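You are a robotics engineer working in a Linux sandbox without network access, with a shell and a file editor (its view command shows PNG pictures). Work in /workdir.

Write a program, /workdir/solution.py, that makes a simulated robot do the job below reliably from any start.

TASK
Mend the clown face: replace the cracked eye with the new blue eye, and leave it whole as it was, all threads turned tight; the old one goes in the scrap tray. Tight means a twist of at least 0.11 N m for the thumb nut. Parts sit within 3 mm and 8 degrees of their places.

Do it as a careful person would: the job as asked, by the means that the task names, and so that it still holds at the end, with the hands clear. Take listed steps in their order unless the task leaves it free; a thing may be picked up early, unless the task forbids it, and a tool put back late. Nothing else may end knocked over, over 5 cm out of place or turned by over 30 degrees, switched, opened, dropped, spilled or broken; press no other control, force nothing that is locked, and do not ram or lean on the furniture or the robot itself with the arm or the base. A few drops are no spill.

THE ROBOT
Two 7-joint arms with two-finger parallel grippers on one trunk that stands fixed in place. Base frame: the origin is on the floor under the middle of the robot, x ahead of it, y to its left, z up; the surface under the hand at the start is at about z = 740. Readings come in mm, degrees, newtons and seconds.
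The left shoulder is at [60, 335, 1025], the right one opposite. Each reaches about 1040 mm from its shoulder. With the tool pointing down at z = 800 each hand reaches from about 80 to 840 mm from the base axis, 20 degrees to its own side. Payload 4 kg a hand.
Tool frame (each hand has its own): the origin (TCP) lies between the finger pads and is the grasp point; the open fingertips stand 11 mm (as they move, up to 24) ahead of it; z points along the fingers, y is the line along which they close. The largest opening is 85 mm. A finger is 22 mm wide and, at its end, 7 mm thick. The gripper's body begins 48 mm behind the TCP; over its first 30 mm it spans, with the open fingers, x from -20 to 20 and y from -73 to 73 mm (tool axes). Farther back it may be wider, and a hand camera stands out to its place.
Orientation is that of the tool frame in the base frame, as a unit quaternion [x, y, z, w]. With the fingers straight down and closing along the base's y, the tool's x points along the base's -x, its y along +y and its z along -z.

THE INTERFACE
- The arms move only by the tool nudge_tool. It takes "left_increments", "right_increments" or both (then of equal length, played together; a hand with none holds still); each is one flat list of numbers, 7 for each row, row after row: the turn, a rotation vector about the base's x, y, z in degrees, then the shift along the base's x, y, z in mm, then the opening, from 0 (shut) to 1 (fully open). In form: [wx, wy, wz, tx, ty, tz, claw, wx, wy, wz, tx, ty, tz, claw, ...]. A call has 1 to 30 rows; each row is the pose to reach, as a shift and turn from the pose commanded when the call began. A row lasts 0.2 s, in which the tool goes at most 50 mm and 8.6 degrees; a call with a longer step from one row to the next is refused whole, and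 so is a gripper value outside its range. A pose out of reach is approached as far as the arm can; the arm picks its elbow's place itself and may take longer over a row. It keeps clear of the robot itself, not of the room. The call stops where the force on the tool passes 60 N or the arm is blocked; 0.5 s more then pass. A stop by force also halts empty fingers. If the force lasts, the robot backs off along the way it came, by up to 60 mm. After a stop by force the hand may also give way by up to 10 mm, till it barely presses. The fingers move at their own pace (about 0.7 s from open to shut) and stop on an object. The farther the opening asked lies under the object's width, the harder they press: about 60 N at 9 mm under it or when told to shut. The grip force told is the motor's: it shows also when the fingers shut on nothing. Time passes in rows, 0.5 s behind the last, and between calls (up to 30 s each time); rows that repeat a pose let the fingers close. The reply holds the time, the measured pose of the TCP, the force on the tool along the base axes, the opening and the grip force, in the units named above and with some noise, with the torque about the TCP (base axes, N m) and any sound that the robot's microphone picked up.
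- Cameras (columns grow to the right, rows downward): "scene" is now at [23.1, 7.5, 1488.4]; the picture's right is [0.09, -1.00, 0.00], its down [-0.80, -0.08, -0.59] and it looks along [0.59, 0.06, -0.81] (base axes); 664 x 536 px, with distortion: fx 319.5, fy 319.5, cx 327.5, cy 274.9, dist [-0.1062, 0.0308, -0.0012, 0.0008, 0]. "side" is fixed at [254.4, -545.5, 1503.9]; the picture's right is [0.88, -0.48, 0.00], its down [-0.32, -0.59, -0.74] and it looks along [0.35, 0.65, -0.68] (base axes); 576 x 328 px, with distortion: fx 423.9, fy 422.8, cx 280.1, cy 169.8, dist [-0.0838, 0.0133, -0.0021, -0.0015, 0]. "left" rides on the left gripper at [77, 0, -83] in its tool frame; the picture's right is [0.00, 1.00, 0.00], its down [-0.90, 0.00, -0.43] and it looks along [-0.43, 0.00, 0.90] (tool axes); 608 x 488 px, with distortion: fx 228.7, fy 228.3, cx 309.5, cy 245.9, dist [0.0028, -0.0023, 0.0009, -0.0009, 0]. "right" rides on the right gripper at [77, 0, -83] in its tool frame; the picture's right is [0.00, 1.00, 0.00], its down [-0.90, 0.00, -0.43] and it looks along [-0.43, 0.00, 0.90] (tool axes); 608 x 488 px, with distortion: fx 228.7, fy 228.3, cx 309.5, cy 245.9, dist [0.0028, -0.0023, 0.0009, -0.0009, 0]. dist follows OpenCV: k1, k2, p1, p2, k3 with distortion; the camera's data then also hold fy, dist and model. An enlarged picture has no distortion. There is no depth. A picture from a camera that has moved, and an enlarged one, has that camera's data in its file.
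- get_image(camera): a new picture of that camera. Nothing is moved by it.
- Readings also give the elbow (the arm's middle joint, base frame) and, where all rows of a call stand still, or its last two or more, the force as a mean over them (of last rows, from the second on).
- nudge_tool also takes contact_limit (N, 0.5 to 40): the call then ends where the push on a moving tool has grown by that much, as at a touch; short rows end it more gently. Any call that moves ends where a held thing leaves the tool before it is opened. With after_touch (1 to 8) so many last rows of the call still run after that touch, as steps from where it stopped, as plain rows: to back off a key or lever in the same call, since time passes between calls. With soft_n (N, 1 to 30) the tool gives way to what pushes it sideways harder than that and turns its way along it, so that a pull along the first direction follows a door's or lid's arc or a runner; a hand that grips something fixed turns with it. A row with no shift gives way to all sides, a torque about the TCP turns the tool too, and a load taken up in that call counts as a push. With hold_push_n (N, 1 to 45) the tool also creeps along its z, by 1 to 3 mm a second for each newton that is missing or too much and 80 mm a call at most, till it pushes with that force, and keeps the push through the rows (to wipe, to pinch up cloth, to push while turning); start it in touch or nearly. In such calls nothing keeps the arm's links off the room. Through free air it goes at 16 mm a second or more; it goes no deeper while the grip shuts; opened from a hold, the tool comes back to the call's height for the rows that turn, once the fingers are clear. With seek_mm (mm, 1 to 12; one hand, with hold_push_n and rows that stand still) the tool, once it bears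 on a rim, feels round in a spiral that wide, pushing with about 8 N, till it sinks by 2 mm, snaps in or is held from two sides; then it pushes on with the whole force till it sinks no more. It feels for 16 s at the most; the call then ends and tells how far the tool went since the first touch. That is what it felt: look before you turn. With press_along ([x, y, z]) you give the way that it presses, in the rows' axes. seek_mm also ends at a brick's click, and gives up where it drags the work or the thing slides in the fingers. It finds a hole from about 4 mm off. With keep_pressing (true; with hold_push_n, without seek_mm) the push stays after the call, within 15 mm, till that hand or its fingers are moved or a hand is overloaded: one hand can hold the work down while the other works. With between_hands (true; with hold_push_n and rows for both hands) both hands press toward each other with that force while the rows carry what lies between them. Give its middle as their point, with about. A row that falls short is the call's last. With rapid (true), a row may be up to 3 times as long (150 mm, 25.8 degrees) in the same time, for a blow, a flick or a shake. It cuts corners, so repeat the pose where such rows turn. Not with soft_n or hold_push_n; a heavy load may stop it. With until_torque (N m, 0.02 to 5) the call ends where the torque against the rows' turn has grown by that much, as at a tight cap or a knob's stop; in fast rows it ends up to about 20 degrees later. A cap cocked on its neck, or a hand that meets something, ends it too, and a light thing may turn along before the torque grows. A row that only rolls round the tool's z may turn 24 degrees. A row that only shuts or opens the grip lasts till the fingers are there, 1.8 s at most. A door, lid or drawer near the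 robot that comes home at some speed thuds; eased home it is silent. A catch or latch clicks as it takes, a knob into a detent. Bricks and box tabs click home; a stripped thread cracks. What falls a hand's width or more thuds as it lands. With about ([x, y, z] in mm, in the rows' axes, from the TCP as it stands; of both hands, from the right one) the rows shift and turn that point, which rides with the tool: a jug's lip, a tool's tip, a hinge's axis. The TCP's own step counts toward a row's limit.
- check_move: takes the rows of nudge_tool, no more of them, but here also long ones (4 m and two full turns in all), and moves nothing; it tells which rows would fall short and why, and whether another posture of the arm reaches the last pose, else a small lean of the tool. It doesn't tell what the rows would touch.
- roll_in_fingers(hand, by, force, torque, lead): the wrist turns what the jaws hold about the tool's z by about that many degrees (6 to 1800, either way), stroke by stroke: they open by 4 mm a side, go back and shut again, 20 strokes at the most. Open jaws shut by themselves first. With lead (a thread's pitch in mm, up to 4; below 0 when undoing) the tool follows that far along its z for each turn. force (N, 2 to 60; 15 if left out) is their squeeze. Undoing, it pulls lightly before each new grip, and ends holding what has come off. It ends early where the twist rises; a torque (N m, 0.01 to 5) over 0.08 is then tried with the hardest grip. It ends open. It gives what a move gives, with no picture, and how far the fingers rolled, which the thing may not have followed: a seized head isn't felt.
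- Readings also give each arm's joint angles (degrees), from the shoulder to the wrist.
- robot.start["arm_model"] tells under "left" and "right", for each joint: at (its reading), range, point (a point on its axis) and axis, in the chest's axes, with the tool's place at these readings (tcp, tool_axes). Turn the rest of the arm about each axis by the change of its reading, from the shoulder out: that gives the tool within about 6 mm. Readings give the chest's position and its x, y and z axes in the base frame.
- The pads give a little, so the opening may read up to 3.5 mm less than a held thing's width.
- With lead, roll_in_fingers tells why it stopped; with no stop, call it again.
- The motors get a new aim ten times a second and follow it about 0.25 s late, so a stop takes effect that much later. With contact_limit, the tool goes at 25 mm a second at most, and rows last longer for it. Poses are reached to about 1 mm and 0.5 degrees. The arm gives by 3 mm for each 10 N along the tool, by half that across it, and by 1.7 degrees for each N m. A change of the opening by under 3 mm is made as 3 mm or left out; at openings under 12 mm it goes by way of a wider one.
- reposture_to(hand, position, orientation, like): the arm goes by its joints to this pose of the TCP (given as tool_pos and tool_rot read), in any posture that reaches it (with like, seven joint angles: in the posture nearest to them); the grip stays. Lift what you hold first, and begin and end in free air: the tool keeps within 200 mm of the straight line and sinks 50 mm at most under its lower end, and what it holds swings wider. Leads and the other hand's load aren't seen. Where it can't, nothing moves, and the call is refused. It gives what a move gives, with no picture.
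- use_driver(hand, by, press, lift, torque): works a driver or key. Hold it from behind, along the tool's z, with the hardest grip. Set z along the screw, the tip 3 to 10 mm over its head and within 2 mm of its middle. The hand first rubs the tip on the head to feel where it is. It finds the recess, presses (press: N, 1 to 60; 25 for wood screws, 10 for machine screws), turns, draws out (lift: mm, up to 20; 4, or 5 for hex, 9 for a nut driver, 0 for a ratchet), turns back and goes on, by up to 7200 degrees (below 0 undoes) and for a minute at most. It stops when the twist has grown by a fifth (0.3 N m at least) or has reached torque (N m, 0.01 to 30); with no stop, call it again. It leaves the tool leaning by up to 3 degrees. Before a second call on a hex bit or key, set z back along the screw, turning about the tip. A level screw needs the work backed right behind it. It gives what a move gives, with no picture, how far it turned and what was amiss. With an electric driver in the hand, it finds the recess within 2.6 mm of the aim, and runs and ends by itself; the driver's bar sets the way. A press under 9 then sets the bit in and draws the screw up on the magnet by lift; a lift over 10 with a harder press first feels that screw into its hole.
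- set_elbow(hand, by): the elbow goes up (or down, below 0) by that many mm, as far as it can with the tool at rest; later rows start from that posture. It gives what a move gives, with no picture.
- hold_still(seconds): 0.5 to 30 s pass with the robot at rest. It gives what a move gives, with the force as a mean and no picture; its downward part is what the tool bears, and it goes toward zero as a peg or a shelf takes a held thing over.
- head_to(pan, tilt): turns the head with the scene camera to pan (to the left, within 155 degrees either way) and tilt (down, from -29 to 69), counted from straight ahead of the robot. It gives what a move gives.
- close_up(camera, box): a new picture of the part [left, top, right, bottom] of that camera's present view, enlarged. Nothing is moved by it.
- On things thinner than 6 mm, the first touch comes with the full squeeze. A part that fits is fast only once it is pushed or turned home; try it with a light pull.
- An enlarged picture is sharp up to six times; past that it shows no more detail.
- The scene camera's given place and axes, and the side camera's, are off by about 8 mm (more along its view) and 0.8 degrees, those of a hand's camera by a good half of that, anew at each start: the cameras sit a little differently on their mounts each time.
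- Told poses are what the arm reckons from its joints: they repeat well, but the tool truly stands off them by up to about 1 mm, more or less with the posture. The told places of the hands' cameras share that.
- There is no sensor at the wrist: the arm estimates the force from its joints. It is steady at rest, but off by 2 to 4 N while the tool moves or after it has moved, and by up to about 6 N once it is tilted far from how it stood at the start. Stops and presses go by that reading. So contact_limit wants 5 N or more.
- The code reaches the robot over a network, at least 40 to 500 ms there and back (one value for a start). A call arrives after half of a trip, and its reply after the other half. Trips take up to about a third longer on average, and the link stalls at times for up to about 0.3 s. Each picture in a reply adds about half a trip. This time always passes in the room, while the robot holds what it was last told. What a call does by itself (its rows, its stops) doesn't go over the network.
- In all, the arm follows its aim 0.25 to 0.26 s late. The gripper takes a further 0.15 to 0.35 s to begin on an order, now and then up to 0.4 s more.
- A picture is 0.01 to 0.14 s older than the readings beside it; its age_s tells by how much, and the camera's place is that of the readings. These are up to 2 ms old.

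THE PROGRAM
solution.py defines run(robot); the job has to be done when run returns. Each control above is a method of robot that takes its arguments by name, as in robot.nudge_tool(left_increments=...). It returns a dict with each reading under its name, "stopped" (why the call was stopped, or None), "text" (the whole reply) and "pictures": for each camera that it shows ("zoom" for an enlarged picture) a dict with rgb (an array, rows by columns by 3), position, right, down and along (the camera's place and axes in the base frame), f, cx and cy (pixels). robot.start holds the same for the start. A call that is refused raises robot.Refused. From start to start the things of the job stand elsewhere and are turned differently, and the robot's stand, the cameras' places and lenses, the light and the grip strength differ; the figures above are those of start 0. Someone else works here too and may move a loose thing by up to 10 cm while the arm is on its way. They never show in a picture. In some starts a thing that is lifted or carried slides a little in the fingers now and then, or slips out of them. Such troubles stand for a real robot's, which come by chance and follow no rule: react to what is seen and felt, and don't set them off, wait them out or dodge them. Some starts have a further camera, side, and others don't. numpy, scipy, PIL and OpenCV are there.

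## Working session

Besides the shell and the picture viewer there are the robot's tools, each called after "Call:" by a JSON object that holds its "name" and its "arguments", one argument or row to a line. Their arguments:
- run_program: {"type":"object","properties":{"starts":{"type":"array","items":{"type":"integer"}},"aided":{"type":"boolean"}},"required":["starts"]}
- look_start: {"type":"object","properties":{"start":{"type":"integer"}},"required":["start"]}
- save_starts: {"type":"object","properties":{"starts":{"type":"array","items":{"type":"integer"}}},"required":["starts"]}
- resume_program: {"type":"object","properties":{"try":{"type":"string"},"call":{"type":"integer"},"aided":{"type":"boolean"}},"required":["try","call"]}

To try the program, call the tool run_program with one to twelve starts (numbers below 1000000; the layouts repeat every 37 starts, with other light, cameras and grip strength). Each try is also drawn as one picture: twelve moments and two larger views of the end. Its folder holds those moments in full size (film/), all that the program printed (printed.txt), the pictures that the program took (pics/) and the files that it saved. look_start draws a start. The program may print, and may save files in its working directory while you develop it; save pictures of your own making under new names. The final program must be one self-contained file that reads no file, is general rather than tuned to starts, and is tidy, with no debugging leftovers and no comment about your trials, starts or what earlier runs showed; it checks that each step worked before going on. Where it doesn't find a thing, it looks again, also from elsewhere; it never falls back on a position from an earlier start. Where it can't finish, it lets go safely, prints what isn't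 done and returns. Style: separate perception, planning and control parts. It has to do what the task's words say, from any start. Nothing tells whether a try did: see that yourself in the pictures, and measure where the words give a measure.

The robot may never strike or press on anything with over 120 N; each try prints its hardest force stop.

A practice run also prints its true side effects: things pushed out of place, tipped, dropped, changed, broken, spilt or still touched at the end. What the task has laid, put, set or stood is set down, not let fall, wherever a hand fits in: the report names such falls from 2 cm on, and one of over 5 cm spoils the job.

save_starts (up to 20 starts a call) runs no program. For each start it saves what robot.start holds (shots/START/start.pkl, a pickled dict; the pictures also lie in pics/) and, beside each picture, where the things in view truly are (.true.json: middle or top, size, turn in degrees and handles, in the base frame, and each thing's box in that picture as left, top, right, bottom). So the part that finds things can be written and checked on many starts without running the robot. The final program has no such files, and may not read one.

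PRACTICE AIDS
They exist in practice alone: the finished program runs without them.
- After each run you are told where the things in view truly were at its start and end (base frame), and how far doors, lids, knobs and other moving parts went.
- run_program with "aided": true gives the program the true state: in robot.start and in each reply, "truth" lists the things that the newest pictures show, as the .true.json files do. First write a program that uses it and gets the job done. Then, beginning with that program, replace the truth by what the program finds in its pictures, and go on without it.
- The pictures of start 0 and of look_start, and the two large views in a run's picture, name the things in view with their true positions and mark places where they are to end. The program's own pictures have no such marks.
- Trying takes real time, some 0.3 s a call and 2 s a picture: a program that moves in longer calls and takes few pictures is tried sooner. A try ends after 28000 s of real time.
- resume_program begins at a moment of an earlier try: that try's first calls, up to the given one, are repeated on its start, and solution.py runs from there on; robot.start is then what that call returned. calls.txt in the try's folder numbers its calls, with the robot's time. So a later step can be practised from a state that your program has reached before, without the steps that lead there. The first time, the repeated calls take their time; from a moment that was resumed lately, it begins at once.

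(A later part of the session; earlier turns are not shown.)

Call:
{"name": "run_program", "arguments": {
  "starts": [1,2,8,18],
  "aided": true
}}

```text
start 1: the program ran to its end; ended at 541 s after 227 calls; force stops 0; side effects: none; picture: runs/015_start1/film.png
truly, at the start (base frame, mm): blue eye middle [664.0, 103.0, 804.0], turned -90.0 degrees; blue eye middle [697.0, -62.0, 757.0], turned -16.0 degrees; face plate middle [655.0, 85.0, 818.0], turned -90.0 degrees; mend scrap top [656.0, 232.0, 744.0], turned 53.0 degrees; pinned hair strip middle [535.0, 404.0, 756.0], turned 0.0 degrees; scrap tray middle [656.0, 232.0, 751.0], turned 53.0 degrees; pinned hair strip middle [591.0, 404.0, 756.0], turned 0.0 degrees
truly, at the end (base frame, mm): blue eye middle [664.0, 103.0, 804.0], turned -90.0 degrees; blue eye middle [664.0, 67.0, 804.0], turned 47.0 degrees; eye clamp middle [652.0, 85.0, 797.0], turned -91.0 degrees; thumb nut middle [634.0, 85.0, 807.0], turned -36.0 degrees; face plate middle [655.0, 85.0, 818.0], turned -90.0 degrees; cracked eye middle [656.0, 232.0, 761.0], turned -148.0 degrees; mend scrap top [656.0, 232.0, 744.0], turned 53.0 degrees; scrap tray middle [656.0, 232.0, 751.0], turned 53.0 degrees; leaflet middle [937.0, 49.0, 873.0], turned -88.0 degrees; pinned hair strip middle [647.0, 404.0, 756.0], turned 0.0 degrees; pinned hair strip middle [591.0, 404.0, 756.0], turned 0.0 degrees; pinned hair strip middle [703.0, 404.0, 756.0], turned 0.0 degrees; pinned hair strip middle [535.0, 404.0, 756.0], turned 0.0 degrees; pinned hair strip middle [759.0, 404.0, 756.0], turned 0.0 degrees; pinned hair strip middle [815.0, 404.0, 756.0], turned 0.0 degrees; purple doll t-shirt middle [683.0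, -402.0, 761.0], its own corners (two of the hem, then the upper outer ends) [[622.0, -481.0, 742.0], [672.0, -466.0, 762.0], [777.0, -481.0, 743.0], [646.0, -309.0, 741.0]], the middle of its top edge [770.0, -431.0, 748.0], 26% lying open
 0 o 18.0 g 42.9
[222] lifted eye clamp: rel [-15.5  -0.3  20.3] yaw -91.0 tilt 0 o 18.0 g 43.0
[228] carried eye clamp: rel [-15.4  -0.3  20.3] yaw -91.0 tilt 0 o 18.0 g 42.6
[245] gripped cracked eye: rel [ 0.   0.2 23.2] yaw -90.0 tilt 0 o 19.5 g 42.7
[248] lifted cracked eye: rel [-0.5  0.4 23.3] yaw -90.0 tilt 0 o 19.5 g 42.8
tray moved [0. 0.]
[256] carried cracked eye: rel [ 1.1  0.9 23.4] yaw -148.0 tilt 0 o 19.5 g 42.9
MOVED blue eye [697. -62. 757.] [613.0, -21.0, 757.0]
[282] gripped blue eye: rel [ 0.4 -0.1 23.3] yaw -13.0 tilt 0 o 19.5 g 43.1
[286] lifted blue eye: rel [ 0.2  0.2 23.8] yaw -13.0 tilt 0 o 19.5 g 42.9
[290] over blue eye: rel [ 1.   0.2 23. ] yaw 47.0 tilt 0 o 19.5 g 42.8
  first try [0.6 0.1 0.3]
[295] in blue eye: rel [ 0.5  0.5 23.3] yaw 47.0 tilt 0 o 19.5 g 42.7
[310] gripped eye clamp: rel [-15.9  -0.1  19.5] yaw -90.0 tilt 0 o 18.0 g 42.5
[312] lifted eye clamp: rel [-15.8  -0.6  20.7] yaw -90.0 tilt 0 o 18.0 g 43.0
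[317] over eye clamp: rel [-15.9   0.9  20. ] yaw -90.0 tilt 0 o 18.0 g 42.7
  first try [ 0.3 -0.1  0. ]
[323] in eye clamp: rel [-15.6   0.2  19.6] yaw -90.0 tilt 0 o 18.0 g 43.3
[337] gripped thumb nut: rel [ 0.3 -0.3 19.8] yaw -13.0 tilt 0 o 18.5 g 43.2
[340] lifted thumb nut: rel [ 0.8 -0.4 20.1] yaw -13.0 tilt 0 o 18.5 g 42.7
[344] over thumb nut: rel [ 0.2 -0.2 20.6] yaw -13.0 tilt 0 o 18.5 g 42.7
  first try [ 0.5 -0.3  0.2]
[348] in thumb nut: rel [ 0.5  0.3 21. ] yaw -21.0 tilt 0 o 17.5 g 43.3
[807.0, 818.0] 107.0
[805.0, 816.0] 165.0
[804.0, 815.0] -151.0
[802.0, 813.0] -35.0
twist -0.26 0.03 -0.12 grip 32.7 -35.0 None
twist -0.49 0.23 0.03 grip 42.7 -35.0 None
twist -0.18 0.1 -0.13 grip 42.4 -36.0 None
[514] gripped face plate: rel [-8.8  0.4 33.7] yaw -90.0 tilt 0 o 18.8 g 42.9
[517] lifted face plate: rel [-9.3 -0.3 34.4] yaw -90.0 tilt 0 o 18.8 g 43.2
[521] over face plate: rel [-9.2  0.9 34.5] yaw -90.0 tilt 0 o 18.8 g 43.6
  first try [0.  0.2 1.6]
[526] in face plate: rel [-9.4 -0.  33.9] yaw -90.0 tilt 0 o 18.8 g 42.4
   press 852.9 [-0.9, -0.2, 3.1]
   press 852.7 [-2.6, -0.4, 7.2]
   press 852.7 [-4.1, 0.3, 11.5]
   press 852.6 [-5.8, 1.1, 15.7]
   press 852.5 [-5.9, 1.7, 19.3]
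   press 852.5 [-7.7, 2.5, 23.4]
[536] heard p=[645.6  84.5 851.8] err=[ 0.1 -0.5 19.9] e=[-0.3 -0.8 -0.1] F=[-11.0, 3.7, 26.2] Tz=0.06 o=18.8 g=42.4
     > heard: snap
   press 851.8 [-11.0, 3.7, 26.2]
[539] grip p=[645.6  85.6 851.6] err=[ 0.1  0.6 -0.3] e=[ 0.2 -0.2 -0.1] F=[-0.2, 0.1, -0.4] Tz=-0.16 o=33.5 g=0.2

start 2: the program ran to its end; ended at 437 s after 226 calls; force stops 0; side effects: none; picture: runs/015_start2/film.png
truly, at the start (base frame, mm): blue eye middle [664.0, -47.0, 804.0], turned -90.0 degrees; blue eye middle [743.0, 31.0, 757.0], turned -15.0 degrees; face plate middle [655.0, -65.0, 818.0], turned -90.0 degrees; cracked eye middle [664.0, -83.0, 804.0], turned -90.0 degrees; mend scrap top [682.0, -218.0, 744.0], turned 5.0 degrees; pinned hair strip middle [535.0, 254.0, 756.0], turned 0.0 degrees; pinned hair strip middle [591.0, 254.0, 756.0], turned 0.0 degrees; scrap tray middle [682.0, -218.0, 751.0], turned 5.0 degrees; pinned hair strip middle [647.0, 254.0, 756.0], turned 0.0 degrees
truly, at the end (base frame, mm): blue eye middle [665.0, -47.0, 804.0], turned -90.0 degrees; blue eye middle [664.0, -83.0, 804.0], turned -76.0 degrees; face plate middle [655.0, -65.0, 818.0], turned -90.0 degrees; cracked eye middle [683.0, -218.0, 761.0], turned -30.0 degrees; mend scrap top [682.0, -218.0, 744.0], turned 5.0 degrees; scrap tray middle [682.0, -218.0, 751.0], turned 5.0 degrees; leaflet middle [914.0, -74.0, 873.0], turned -94.0 degrees; pinned hair strip middle [647.0, 254.0, 756.0], turned 0.0 degrees; pinned hair strip middle [591.0, 254.0, 756.0], turned 0.0 degrees; pinned hair strip middle [703.0, 254.0, 756.0], turned 0.0 degrees; pinned hair strip middle [535.0, 254.0, 756.0], turned 0.0 degrees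; pinned hair strip middle [759.0, 254.0, 756.0], turned 0.0 degrees; pinned hair strip middle [815.0, 254.0, 756.0], turned 0.0 degrees
e clamp: rel [-16.1   0.4  20.4] yaw -91.0 tilt 0 o 18.1 g 51.6
[194] carried eye clamp: rel [-15.    0.5  19.7] yaw -91.0 tilt 0 o 18.1 g 51.9
[207] gripped cracked eye: rel [-0.4  0.2 21.6] yaw -90.0 tilt 0 o 19.6 g 52.1
[210] lifted cracked eye: rel [-0.1 -0.3 21.7] yaw -90.0 tilt 0 o 19.6 g 51.9
tray moved [0. 0.]
[215] carried cracked eye: rel [-0.6  0.1 21.7] yaw -30.0 tilt 0 o 19.6 g 52.4
[230] gripped blue eye: rel [ 1.5  0.2 23.1] yaw -16.0 tilt 0 o 19.6 g 51.1
[232] lifted blue eye: rel [ 0.9 -0.2 22.1] yaw -16.0 tilt 1 o 19.6 g 51.9
[236] over blue eye: rel [ 1.9 -1.  24.1] yaw -75.0 tilt 0 o 19.6 g 51.6
  first try [-0.1  0.2  0.4]
[240] in blue eye: rel [ 2.3  0.4 23.1] yaw -75.0 tilt 0 o 19.6 g 51.7
[251] gripped eye clamp: rel [-16.6  -0.   19. ] yaw -91.0 tilt 0 o 18.1 g 51.9
[252] lifted eye clamp: rel [-16.5   0.5  19.9] yaw -91.0 tilt 0 o 18.1 g 51.7
[256] over eye clamp: rel [-16.7   0.3  19.7] yaw -91.0 tilt 0 o 18.1 g 51.8
  first try [ 0.   0.2 -0.5]
[261] in eye clamp: rel [-16.   -0.2  19. ] yaw -91.0 tilt 0 o 18.1 g 51.8
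[270] gripped thumb nut: rel [-0.5  0.5 18.8] yaw 2.0 tilt 1 o 18.9 g 51.9
[272] lifted thumb nut: rel [-0.6  0.1 19.1] yaw 2.0 tilt 1 o 18.9 g 52.0
[274] over thumb nut: rel [-0.6  0.2 19.9] yaw 2.0 tilt 1 o 18.9 g 51.4
  first try [-0.4  0.1 -0.9]
[277] in thumb nut: rel [-0.4 -0.  19.9] yaw 3.0 tilt 0 o 18.9 g 51.9
[807.0, 818.0] 134.0
[806.0, 817.0] -153.0
[804.0, 815.0] -105.0
[802.0, 813.0] -13.0
twist 0.05 0.04 -0.16 grip 51.3 -14.0 None
twist -0.09 -0.02 0.05 grip 52.4 -15.0 None
twist -0.13 -0.04 -0.14 grip 51.3 -17.0 None
[417] gripped face plate: rel [-10.    0.5  33.3] yaw -89.0 tilt 0 o 18.9 g 51.6
[418] lifted face plate: rel [-10.6   0.1  33.1] yaw -89.0 tilt 0 o 18.9 g 51.2
[421] over face plate: rel [-10.5   0.4  33.6] yaw -89.0 tilt 0 o 18.9 g 51.7
  first try [-0.5 -0.2  1.1]
[424] in face plate: rel [-9.9  0.2 33.4] yaw -89.0 tilt 0 o 18.9 g 51.6
   press 852.4 [-0.2, -0.6, 3.9]
   press 852.3 [-1.3, -1.3, 8.1]
   press 852.3 [-2.4, -2.0, 12.3]
   press 852.2 [-3.6, -2.7, 16.5]
   press 852.2 [-4.8, -3.4, 20.7]
   press 852.3 [-6.0, -4.4, 24.9]
   press 852.3 [-7.4, -5.2, 29.1]
   press 852.3 [-8.7, -6.1, 33.2]
[434] heard p=[644.4 -65.  851.1] err=[-1.1  0.  25.7] e=[ 0.  -0.9 -0.2] F=[-10.9, -10.2, 36.7] Tz=-0.2 o=18.9 g=51.4
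     > heard: snap
   press 851.1 [-10.9, -10.2, 36.7]
[436] grip p=[645.  -64.8 851.3] err=[-0.5  0.2 -0.1] e=[ 0.  -0.2 -0.1] F=[2.3, -0.3, -0.4] Tz=0.02 o=34.4 g=0.0

start 8: the program ran to its end; ended at 457 s after 225 calls; force stops 0; side effects: none; picture: runs/015_start8/film.png
truly, at the start (base frame, mm): blue eye middle [664.0, 3.0, 804.0], turned -90.0 degrees; blue eye middle [763.0, -31.0, 757.0], turned -134.0 degrees; face plate middle [655.0, -15.0, 818.0], turned -90.0 degrees; cracked eye middle [664.0, -33.0, 804.0], turned -90.0 degrees; mend scrap top [666.0, 123.0, 744.0], turned -51.0 degrees; pinned hair strip middle [535.0, 304.0, 756.0], turned 0.0 degrees; pinned hair strip middle [591.0, 304.0, 756.0], turned 0.0 degrees; scrap tray middle [666.0, 123.0, 751.0], turned -51.0 degrees; pinned hair strip middle [647.0, 304.0, 756.0], turned 0.0 degrees; pinned hair strip middle [703.0, 304.0, 756.0], turned 0.0 degrees
truly, at the end (base frame, mm): blue eye middle [665.0, 3.0, 804.0], turned -90.0 degrees; blue eye middle [665.0, -33.0, 804.0], turned 166.0 degrees; face plate middle [655.0, -15.0, 818.0], turned -90.0 degrees; cracked eye middle [675.0, 123.0, 761.0], turned -29.0 degrees; mend scrap top [667.0, 124.0, 744.0], turned -51.0 degrees; scrap tray middle [667.0, 124.0, 751.0], turned -51.0 degrees; leaflet middle [914.0, -63.0, 873.0], turned -91.0 degrees; pinned hair strip middle [647.0, 304.0, 756.0], turned 0.0 degrees; pinned hair strip middle [591.0, 304.0, 756.0], turned 0.0 degrees; pinned hair strip middle [703.0, 304.0, 756.0], turned 0.0 degrees; pinned hair strip middle [535.0, 304.0, 756.0], turned 0.0 degrees; pinned hair strip middle [759.0, 304.0, 756.0], turned 0.0 degrees; pinned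 hair strip middle [815.0, 304.0, 756.0], turned 0.0 degrees
w -90.0 tilt 0 o 17.9 g 42.4
[199] lifted eye clamp: rel [-15.9  -0.4  21. ] yaw -90.0 tilt 0 o 17.9 g 41.8
[202] carried eye clamp: rel [-16.   -0.2  20.6] yaw -90.0 tilt 0 o 17.9 g 41.5
[216] gripped cracked eye: rel [ 0.5 -0.3 23.1] yaw -90.0 tilt 0 o 19.6 g 41.7
[218] lifted cracked eye: rel [-0.2  0.1 21.6] yaw -90.0 tilt 0 o 19.6 g 42.0
tray moved [0. 0.]
[224] carried cracked eye: rel [ 1.4  0.3 23.1] yaw -31.0 tilt 10 o 19.6 g 42.0
[241] gripped blue eye: rel [ 1.6  0.  22.6] yaw -134.0 tilt 0 o 20.0 g 41.6
[243] lifted blue eye: rel [ 1.4 -0.3 22.3] yaw -134.0 tilt 1 o 20.0 g 41.5
[247] over blue eye: rel [ 1.4 -0.6 23.5] yaw 166.0 tilt 0 o 20.0 g 41.9
  first try [ 0.   0.2 -0. ]
[250] in blue eye: rel [ 1.3 -0.1 22.9] yaw 166.0 tilt 0 o 20.0 g 41.9
[262] gripped eye clamp: rel [-16.1   0.1  19.7] yaw -90.0 tilt 0 o 17.9 g 41.9
[264] lifted eye clamp: rel [-16.2  -0.   20.5] yaw -90.0 tilt 0 o 17.9 g 42.0
[267] over eye clamp: rel [-17.    0.1  21. ] yaw -90.0 tilt 0 o 17.9 g 41.5
  first try [-0.1 -0.2  0. ]
[272] in eye clamp: rel [-16.1   0.2  19.5] yaw -90.0 tilt 0 o 17.9 g 42.2
[283] gripped thumb nut: rel [ 0.3  0.2 19.5] yaw -43.0 tilt 0 o 18.9 g 41.5
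[285] lifted thumb nut: rel [-0.4 -0.4 19.8] yaw -43.0 tilt 0 o 18.9 g 41.8
[288] over thumb nut: rel [-0.3  0.2 19.9] yaw -43.0 tilt 0 o 18.9 g 41.8
  first try [ 0.  -0.1 -0.4]
[291] in thumb nut: rel [ 0.   0.1 20.4] yaw -43.0 tilt 0 o 18.9 g 41.9
[807.0, 818.0] 88.0
[805.0, 816.0] 133.0
[804.0, 815.0] -143.0
[802.0, 813.0] -46.0
twist -0.11 0.37 0.01 grip 29.2 -56.0 None
twist 0.08 0.23 0.02 grip 29.3 -56.0 None
twist -0.05 0.21 -0.04 grip 29.3 -57.0 None
[435] gripped face plate: rel [-9.4  0.4 33.9] yaw -90.0 tilt 0 o 18.9 g 42.0
[437] lifted face plate: rel [-9.5  0.1 33.8] yaw -90.0 tilt 0 o 18.9 g 41.7
[440] over face plate: rel [-9.2  0.  33.8] yaw -90.0 tilt 0 o 18.9 g 41.7
  first try [0.4 0.4 1.7]
[444] in face plate: rel [-9.  -0.5 34. ] yaw -90.0 tilt 0 o 18.9 g 41.7
   press 852.8 [-0.9, -1.0, 6.2]
   press 852.7 [-1.8, -1.5, 10.3]
   press 852.7 [-2.9, -2.1, 14.3]
   press 852.6 [-4.1, -2.9, 18.5]
   press 852.6 [-5.2, -3.8, 22.4]
   press 852.6 [-5.9, -4.3, 24.9]
   press 852.5 [-7.3, -4.9, 29.0]
[453] heard p=[645.3 -15.2 851.5] err=[-0.2 -0.2 22.5] e=[ 0.3 -0.7 -0. ] F=[-9.4, -6.0, 32.3] Tz=0.0 o=18.9 g=42.2
     > heard: snap
   press 851.5 [-9.4, -6.0, 32.3]
[455] grip p=[645.3 -14.8 851.5] err=[-0.2  0.2 -0.5] e=[ 0.  -0.1  0. ] F=[-0.4, -0.3, 0.9] Tz=0.07 o=33.5 g=0.1

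start 18: the program ran to its end; ended at 457 s after 226 calls; force stops 0; side effects: none; picture: runs/015_start18/film.png
truly, at the start (base frame, mm): blue eye middle [714.0, 103.0, 804.0], turned -90.0 degrees; blue eye middle [694.0, -32.0, 757.0], turned 84.0 degrees; face plate middle [705.0, 85.0, 818.0], turned -90.0 degrees; mend scrap top [527.0, 29.0, 744.0], turned -60.0 degrees; scrap tray middle [527.0, 29.0, 751.0], turned -60.0 degrees; pinned hair strip middle [585.0, 404.0, 756.0], turned 0.0 degrees
truly, at the end (base frame, mm): blue eye middle [714.0, 103.0, 804.0], turned -90.0 degrees; blue eye middle [715.0, 67.0, 804.0], turned 146.0 degrees; eye clamp middle [702.0, 85.0, 797.0], turned -89.0 degrees; thumb nut middle [684.0, 85.0, 807.0], turned -53.0 degrees; face plate middle [705.0, 85.0, 818.0], turned -90.0 degrees; cracked eye middle [528.0, 29.0, 761.0], turned -149.0 degrees; mend scrap top [527.0, 29.0, 744.0], turned -60.0 degrees; scrap tray middle [527.0, 29.0, 751.0], turned -60.0 degrees; leaflet middle [903.0, -42.0, 873.0], turned -94.0 degrees; pinned hair strip middle [697.0, 404.0, 756.0], turned 0.0 degrees; pinned hair strip middle [641.0, 404.0, 756.0], turned 0.0 degrees; pinned hair strip middle [753.0, 404.0, 756.0], turned 0.0 degrees; pinned hair strip middle [585.0, 404.0, 756.0], turned 0.0 degrees; pinned hair strip middle [809.0, 404.0, 756.0], turned 0.0 degrees; pinned hair strip middle [865.0, 404.0, 756.0], turned 0.0 degrees
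191] lifted eye clamp: rel [-15.4  -0.2  20.6] yaw -89.0 tilt 0 o 18.1 g 52.8
[195] carried eye clamp: rel [-14.9   0.4  19.8] yaw -90.0 tilt 0 o 18.1 g 52.4
[207] gripped cracked eye: rel [-0.   0.  22.8] yaw -90.0 tilt 0 o 19.7 g 52.4
[209] lifted cracked eye: rel [-0.1  0.4 22.7] yaw -90.0 tilt 0 o 19.7 g 52.0
tray moved [0. 0.]
[216] carried cracked eye: rel [-0.9  0.1 21.6] yaw -149.0 tilt 0 o 19.7 g 52.9
[231] gripped blue eye: rel [ 1.   0.2 22.7] yaw 84.0 tilt 0 o 20.0 g 52.9
[232] lifted blue eye: rel [ 0.2  0.3 22.4] yaw 84.0 tilt 2 o 20.0 g 52.5
[236] over blue eye: rel [ 0.6  0.2 23.2] yaw 144.0 tilt 0 o 20.0 g 53.1
  first try [ 0.4 -0.1  0. ]
[239] in blue eye: rel [ 0.6  0.4 23. ] yaw 144.0 tilt 0 o 20.0 g 53.1
[252] gripped eye clamp: rel [-16.3   0.4  18.9] yaw -88.0 tilt 0 o 18.1 g 52.5
[253] lifted eye clamp: rel [-16.    0.2  20.2] yaw -88.0 tilt 0 o 18.1 g 52.3
[257] over eye clamp: rel [-16.9   0.2  19.6] yaw -88.0 tilt 0 o 18.1 g 52.7
  first try [-0.1  0.1 -0.3]
[262] in eye clamp: rel [-16.1  -0.2  19.2] yaw -88.0 tilt 0 o 18.1 g 52.9
[272] gripped thumb nut: rel [ 0.3 -0.3 19.2] yaw -24.0 tilt 0 o 17.6 g 53.0
[273] lifted thumb nut: rel [ 0.4 -1.1 19.5] yaw -24.0 tilt 0 o 17.6 g 52.4
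[276] over thumb nut: rel [-0.2 -0.3 19.8] yaw -24.0 tilt 0 o 17.6 g 52.5
  first try [-0.1  0.5 -0.2]
[279] in thumb nut: rel [-0.1 -0.5 20.6] yaw -23.0 tilt 0 o 17.6 g 52.9
[807.0, 818.0] 106.0
[805.0, 816.0] 147.0
[804.0, 815.0] -168.0
[802.0, 813.0] -40.0
twist -0.16 0.0 -0.17 grip 40.8 -42.0 None
twist -0.25 0.27 -0.24 grip 52.6 -52.0 None
twist -0.17 0.27 -0.11 grip 48.4 -53.0 None
[436] gripped face plate: rel [-9.  -0.9 33.4] yaw -90.0 tilt 0 o 18.9 g 52.4
[437] lifted face plate: rel [-8.5 -1.1 33.6] yaw -90.0 tilt 0 o 18.9 g 53.1
[440] over face plate: rel [-8.9 -0.2 33.8] yaw -90.0 tilt 0 o 18.9 g 52.6
  first try [ 0.5 -0.2  1.8]
[444] in face plate: rel [-9.1  0.3 34.1] yaw -90.0 tilt 0 o 18.9 g 52.5
   press 853.0 [-0.5, 1.8, 2.5]
   press 853.0 [-0.4, 2.2, 6.1]
   press 852.9 [-2.1, 3.0, 9.9]
   press 852.8 [-3.9, 3.7, 13.8]
   press 852.8 [-5.7, 4.4, 17.5]
   press 852.7 [-7.2, 5.0, 21.3]
   press 852.7 [-8.8, 5.6, 25.1]
   press 852.6 [-10.2, 6.2, 28.7]
[453] heard p=[696.2  85.4 851.3] err=[ 0.7  0.4 25.2] e=[-0.3 -0.8  0.1] F=[-13.7, 7.0, 32.1] Tz=-0.03 o=18.9 g=52.1
     > heard: snap
   press 851.3 [-13.7, 7.0, 32.1]
[456] grip p=[695.2  85.3 851.6] err=[-0.3  0.3 -0.5] e=[-0.1  0.   0.1] F=[-1.4, 1.9, -2.5] Tz=-0.12 o=34.3 g=0.1
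```

```bash
ls /workdir/runs
```

```text
002_start0
003_start0
004_start0
005_start0
006_start0
007_start0
008_start0
009_start0
010_start0
011_start0
012_start0
013_start0
014_start0
015_start1
015_start18
015_start2
015_start8
```

```bash
cd /workdir
ls runs/015_start1; for s in 1 2 8 18; do echo == $s; head -22 runs/015_start$s/printed.txt | cut -c1-420; done | head -70
```

```text
calls.txt
film
film.png
log.pkl
pics
printed.txt
solution.py
== 1
left hand would fall short: row 2 (row 2: joint 4 at its end (1 is at the shoulder); short by 100.0 mm and 0.0 degrees; no clear posture reaches the last pose from here; it does with the tool turned by [0.0, -30.0, 0.0] degrees about the base axes) | {'stopped': None, 'text': 'every row is in reach', 'every row is in reach': '', 'truth': [{'name': 'blue eye', 'centre': [664.0, 103.0, 804.0], 'size': [24.0, 24.0, 35.0
[47] gripped face plate: rel [-9.1  0.5 33.7] yaw -90.0 tilt 0 o 18.8 g 43.6
[51] heard p=[646.   84.5 889.7] err=[ 0.5 -0.5  0.4] e=[ 0.  -0.1  0. ] F=[0.6, 0.7, -1.0] Tz=-0.05 o=18.8 g=43.0
     > heard: pop
[51] pulled p=[646.   84.5 889.7] err=[ 0.5 -0.5  0.4] e=[ 0.  -0.1  0. ] F=[0.6, 0.7, -1.0] Tz=-0.05 o=18.8 g=43.0
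     > heard: pop
[51] lifted face plate: rel [-8.9  0.5 33.7] yaw -90.0 tilt 0 o 18.8 g 43.0
[55] carried face plate: rel [-9.6  0.2 33.5] yaw -90.0 tilt 0 o 18.8 g 42.6
[82]  p=[630.9  88.7 827.8] err=[ 0.8  0.6 -0.2] e=[ -0.1  -0.  -38.2] F=[0.5, -0.3, -0.1] Tz=-0.16 o=23.5 g=0.0
[803.0, 814.0] 124.0
[804.0, 815.0] 79.0
[806.0, 817.0] 33.0
[186]  p=[630.1  87.7 832.4] err=[ 0.  -0.4 -0.2] e=[  0.1  -0.1 -38. ] F=[0.0, -0.2, 1.0] Tz=-0.16 o=23.5 g=0.0
[808.0, 819.0] -12.0
[190] gripped thumb nut: rel [-0.1  0.5 19.9] yaw -13.0 tilt 0 o 18.5 g 43.3
[193] lifted thumb nut: rel [-0.4  0.5 19.8] yaw -13.0 tilt 0 o 18.5 g 42.8
[199] carried thumb nut: rel [ 0.1 -0.1 19.8] yaw -13.0 tilt 0 o 18.5 g 43.2
[218] gripped eye clamp: rel [-15.9  -0.4  19.5] yaw -91.0 tilt 0 o 18.0 g 42.9
[222] lifted eye clamp: rel [-15.5  -0.3  20.3] yaw -91.0 tilt 0 o 18.0 g 43.0
[228] carried eye clamp: rel [-15.4  -0.3  20.3] yaw -91.0 tilt 0 o 18.0 g 42.6
[245] gripped cracked eye: rel [ 0.   0.2 23.2] yaw -90.0 tilt 0 o 19.5 g 42.7
[248] lifted cracked eye: rel [-0.5  0.4 23.3] yaw -90.0 tilt 0 o 19.5 g 42.8
== 2
right hand would fall short: row 2 (row 2: joint 4 at its end (1 is at the shoulder); short by 105.0 mm and 0.0 degrees; no clear posture reaches the last pose from here; it does with the tool turned by [0.0, -30.0, 0.0] degrees about the base axes) | {'stopped': None, 'text': 'every row is in reach', 'every row is in reach': '', 'truth': [{'name': 'blue eye', 'centre': [664.0, -47.0, 804.0], 'size': [24.0, 24.0, 35.
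[30] gripped face plate: rel [-9.7  0.1 33.1] yaw -90.0 tilt 0 o 18.9 g 51.6
[33] heard p=[645.7 -65.1 889.6] err=[ 0.2 -0.1  0.3] e=[ 0.1 -0.2 -0. ] F=[2.2, -0.4, 0.4] Tz=-0.15 o=18.9 g=51.8
     > heard: pop
[33] pulled p=[645.7 -65.1 889.6] err=[ 0.2 -0.1  0.3] e=[ 0.1 -0.2 -0. ] F=[2.2, -0.4, 0.4] Tz=-0.15 o=18.9 g=51.8
     > heard: pop
[33] lifted face plate: rel [-10.2   0.   32.6] yaw -90.0 tilt 2 o 18.9 g 51.8
[38] carried face plate: rel [-10.1   0.1  32.3] yaw -90.0 tilt 2 o 18.9 g 52.1
[61]  p=[629.1 -61.7 827. ] err=[-1.   0.2 -1. ] e=[ -0.    0.1 -38.1] F=[0.7, -0.2, 1.2] Tz=0.01 o=24.4 g=0.0
[803.0, 814.0] 138.0
[804.0, 815.0] 91.0
[806.0, 817.0] 47.0
[167]  p=[629.5 -61.7 832.2] err=[-0.6  0.2 -0.4] e=[ -0.1  -0.  -38.3] F=[1.6, -0.9, -0.1] Tz=-0.14 o=23.7 g=0.2
[808.0, 819.0] 2.0
[171] gripped thumb nut: rel [-0.   0.2 21.3] yaw 2.0 tilt 0 o 18.9 g 51.8
[173] lifted thumb nut: rel [ 0.2  0.  20.8] yaw 2.0 tilt 0 o 18.9 g 52.1
[176] carried thumb nut: rel [ 0.7 -0.4 20.3] yaw 2.0 tilt 1 o 18.9 g 51.5
[189] gripped eye clamp: rel [-15.9   0.2  19.6] yaw -91.0 tilt 0 o 18.1 g 51.9
[192] lifted eye clamp: rel [-16.1   0.4  20.4] yaw -91.0 tilt 0 o 18.1 g 51.6
[194] carried eye clamp: rel [-15.    0.5  19.7] yaw -91.0 tilt 0 o 18.1 g 51.9
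[207] gripped cracked eye: rel [-0.4  0.2 21.6] yaw -90.0 tilt 0 o 19.6 g 52.1
[210] lifted cracked eye: rel [-0.1 -0.3 21.7] yaw -90.0 tilt 0 o 19.6 g 51.9
== 8
right hand would fall short: row 2 (row 2: joint 4 at its end (1 is at the shoulder); short by 122.0 mm and 0.0 degrees; no clear posture reaches the last pose from here) | {'stopped': None, 'text': 'every row is in reach', 'every row is in reach': '', 'truth': [{'name': 'blue eye', 'centre': [664.0, 3.0, 804.0], 'size': [24.0, 24.0, 35.0], 'yaw': -90.0, 'tilt': 0, 'foot_top_z': [787.0, 822.0]}, {'name': 'blue eye', 
[36] gripped face plate: rel [-9.6  0.1 33.3] yaw -90.0 tilt 0 o 18.9 g 42.1
[40] heard p=[646.1 -15.3 889.9] err=[ 0.6 -0.3  0.6] e=[-0.1 -0.  -0.1] F=[-0.6, -0.4, -0.3] Tz=-0.03 o=18.9 g=41.5
     > heard: pop
[40] pulled p=[646.1 -15.3 889.9] err=[ 0.6 -0.3  0.6] e=[-0.1 -0.  -0.1] F=[-0.6, -0.4, -0.3] Tz=-0.03 o=18.9 g=41.5
     > heard: pop
[40] lifted face plate: rel [-8.9  0.4 33.9] yaw -90.0 tilt 2 o 18.9 g 41.5
[43] carried face plate: rel [-9.6 -0.3 33.3] yaw -90.0 tilt 2 o 18.9 g 42.2
[66]  p=[630.9 -12.3 827.9] err=[ 0.8 -0.4 -0.1] e=[ -0.1   0.1 -38.3] F=[-0.6, -0.5, 0.5] Tz=-0.06 o=23.7 g=0.0
[803.0, 814.0] 122.0
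[804.0, 815.0] 79.0
[806.0, 817.0] 33.0
[173]  p=[630.5 -12.6 831.3] err=[ 0.4 -0.7 -1.3] e=[ -0.2  -0.1 -37.9] F=[-0.3, -2.0, 0.6] Tz=-0.04 o=23.7 g=0.0
[808.0, 819.0] -43.0
[177] gripped thumb nut: rel [ 0.6  0.2 21. ] yaw -43.0 tilt 0 o 18.9 g 41.8
[179] lifted thumb nut: rel [ 0.2 -0.7 20.6] yaw -43.0 tilt 0 o 18.9 g 41.9
[182] carried thumb nut: rel [ 1.2 -0.7 20. ] yaw -43.0 tilt 0 o 18.9 g 41.4
[196] gripped eye clamp: rel [-16.2   0.1  19.5] yaw -90.0 tilt 0 o 17.9 g 42.4
[199] lifted eye clamp: rel [-15.9  -0.4  21. ] yaw -90.0 tilt 0 o 17.9 g 41.8
[202] carried eye clamp: rel [-16.   -0.2  20.6] yaw -90.0 tilt 0 o 17.9 g 41.5
[216] gripped cracked eye: rel [ 0.5 -0.3 23.1] yaw -90.0 tilt 0 o 19.6 g 41.7
[218] lifted cracked eye: rel [-0.2  0.1 21.6] yaw -90.0 tilt 0 o 19.6 g 42.0
== 18
```

```bash
cd /workdir; ls; ls dev runs; cat dev/base.py
```

```text
dev
m0.png
m1.png
mont.py
pics
runs
shots
solution.py
start0
summ.py
dev:
base.py
collect.py
vis.py
x.py

runs:
002_start0
003_start0
004_start0
005_start0
006_start0
007_start0
008_start0
009_start0
010_start0
011_start0
012_start0
013_start0
014_start0
015_start1
015_start18
015_start2
015_start8
import numpy as np, json, pickle
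from scipy.spatial.transform import Rotation as Rot
DOWN=np.diag([-1.,1.,-1.])
def down(yaw=0.,pitch=0.,roll=0.):
    return Rot.from_euler('z',yaw,degrees=True).as_matrix()@Rot.from_euler('y',pitch,degrees=True).as_matrix()@Rot.from_euler('x',roll,degrees=True).as_matrix()@DOWN
class Arm:
    def __init__(s,robot,side,p=None,R=None,mm=None):
        s.robot=robot;s.side=side;s.r=robot.start;s.mm=min(85,s.r[side+'_opening']) if mm is None else mm
        s.cp=s.pos if p is None else np.array(p,float); s.cR=s.R if R is None else R
    def get(s,k): return s.r[s.side+'_'+k]
    @property
    def pos(s): return np.array(s.get('tool_pos'))
    @property
    def R(s): return Rot.from_quat(s.get('tool_rot')).as_matrix()
    def show(s,tag=''):
        e=Rot.from_matrix(s.R@DOWN).as_euler('xyz',degrees=True).round(1)
        print(f"[{s.r['time']:.0f}] {tag} p={s.pos} err={(s.pos-s.cp).round(1)} e={e} F={s.get('ft_force')} Tz={s.get('ft_torque')[2]} o={s.get('opening')} g={s.get('grip_force')}")
        for l in s.r['text'].split('\n'):
            if not l.startswith(('time','left_','right_','chest','head pan')) and 'joints allow' not in l: print('     >',l[:200])
    def play(s,poses,tag='',quiet=False,**k):
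        rows=[[*Rot.from_matrix(R@s.cR.T).as_rotvec(degrees=True),*(p-s.cp),mm/85.] for p,R,mm in poses]
        s.r=s.robot.nudge_tool(**{s.side+'_increments':[float(v) for r in rows for v in r]},**k)
        p,R,mm=poses[-1]
        if s.r['stopped']:
            d=p-s.cp; L=np.linalg.norm(d)
            p=s.cp+d/L*((s.pos-s.cp)@d/L) if L>1 else s.cp
            w=Rot.from_matrix(R@s.cR.T).as_rotvec(); L=np.linalg.norm(w)
            R=Rot.from_rotvec(w/L*(Rot.from_matrix(s.R@s.cR.T).as_rotvec()@w/L)).as_matrix()@s.cR if L>.01 else s.cR
        s.cp,s.cR,s.mm=p,R,mm
        if not quiet: s.show(tag)
        return s.r
    def move(s,p=None,R=None,mm=None,step=40.,hold=0,turn=8.,**k):
        mm=s.mm if mm is None else mm
        d=np.zeros(3) if p is None else np.array(p,float)-s.cp
        w=np.zeros(3) if R is None else Rot.from_matrix(R@s.cR.T).as_rotvec(degrees=True)
        n=int(max(1,np.ceil(np.linalg.norm(d)/step),np.ceil(np.linalg.norm(w)/turn)))
        return s.play([(s.cp+d*i/n,Rot.from_rotvec(w*i/n,degrees=True).as_matrix()@s.cR,mm) for i in list(range(1,n+1))+[n]*hold],**k)
    def by(s,d,**k): return s.move(s.cp+np.array(d,float),**k)
    def grip(s,mm,tag='grip',**k): return s.move(mm=mm,tag=tag,**k)
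    def call(s,name,**k):
        s.r=getattr(s.robot,name)(**k); s.show(name); s.cp,s.cR=s.pos,s.R; return s.r
    def pic(s,cam=None):
        r=s.robot.get_image(camera=cam or s.side); s.truth=r.get('truth'); return r['pictures'][cam or s.side]
    def zoom(s,P,half,cam=None):
        R=s.R; c=dict(position=s.pos+R@[77,0,-83],right=R@[0,1,0],down=R@[-.902,0,-.431],along=R@[-.431,0,.902],cx=309.5,cy=245.9,f=228.7);H,W=488,608
        if cam=='scene': c=dict(position=np.array([23.1,7.5,1488.4]),right=np.array([.0945,-.9955,0]),down=np.array([-.8041,-.0763,-.5896]),along=np.array([.587,.0557,-.8077]),cx=327.5,cy=274.9,f=319.5);H,W=536,664
        d=np.array(P)-c['position']; z=d@c['along']; u=c['cx']+c['f']*(d@c['right'])/z; v=c['cy']+c['f']*(d@c['down'])/z
        h=c['f']*half/z; w=h*W/H
        box=[int(max(0,u-w)),int(max(0,v-h)),int(min(W,u+w)),int(min(H,v+h))]
        r=s.robot.close_up(camera=cam or s.side,box=box); s.truth=r.get('truth'); return r['pictures']['zoom']
    def tell(s,*names):
        for t in s.truth or []:
            if t['name'] in names: print('      T',t['name'],t['centre'],t['yaw'],t['tilt'],t['foot_top_z'])
```

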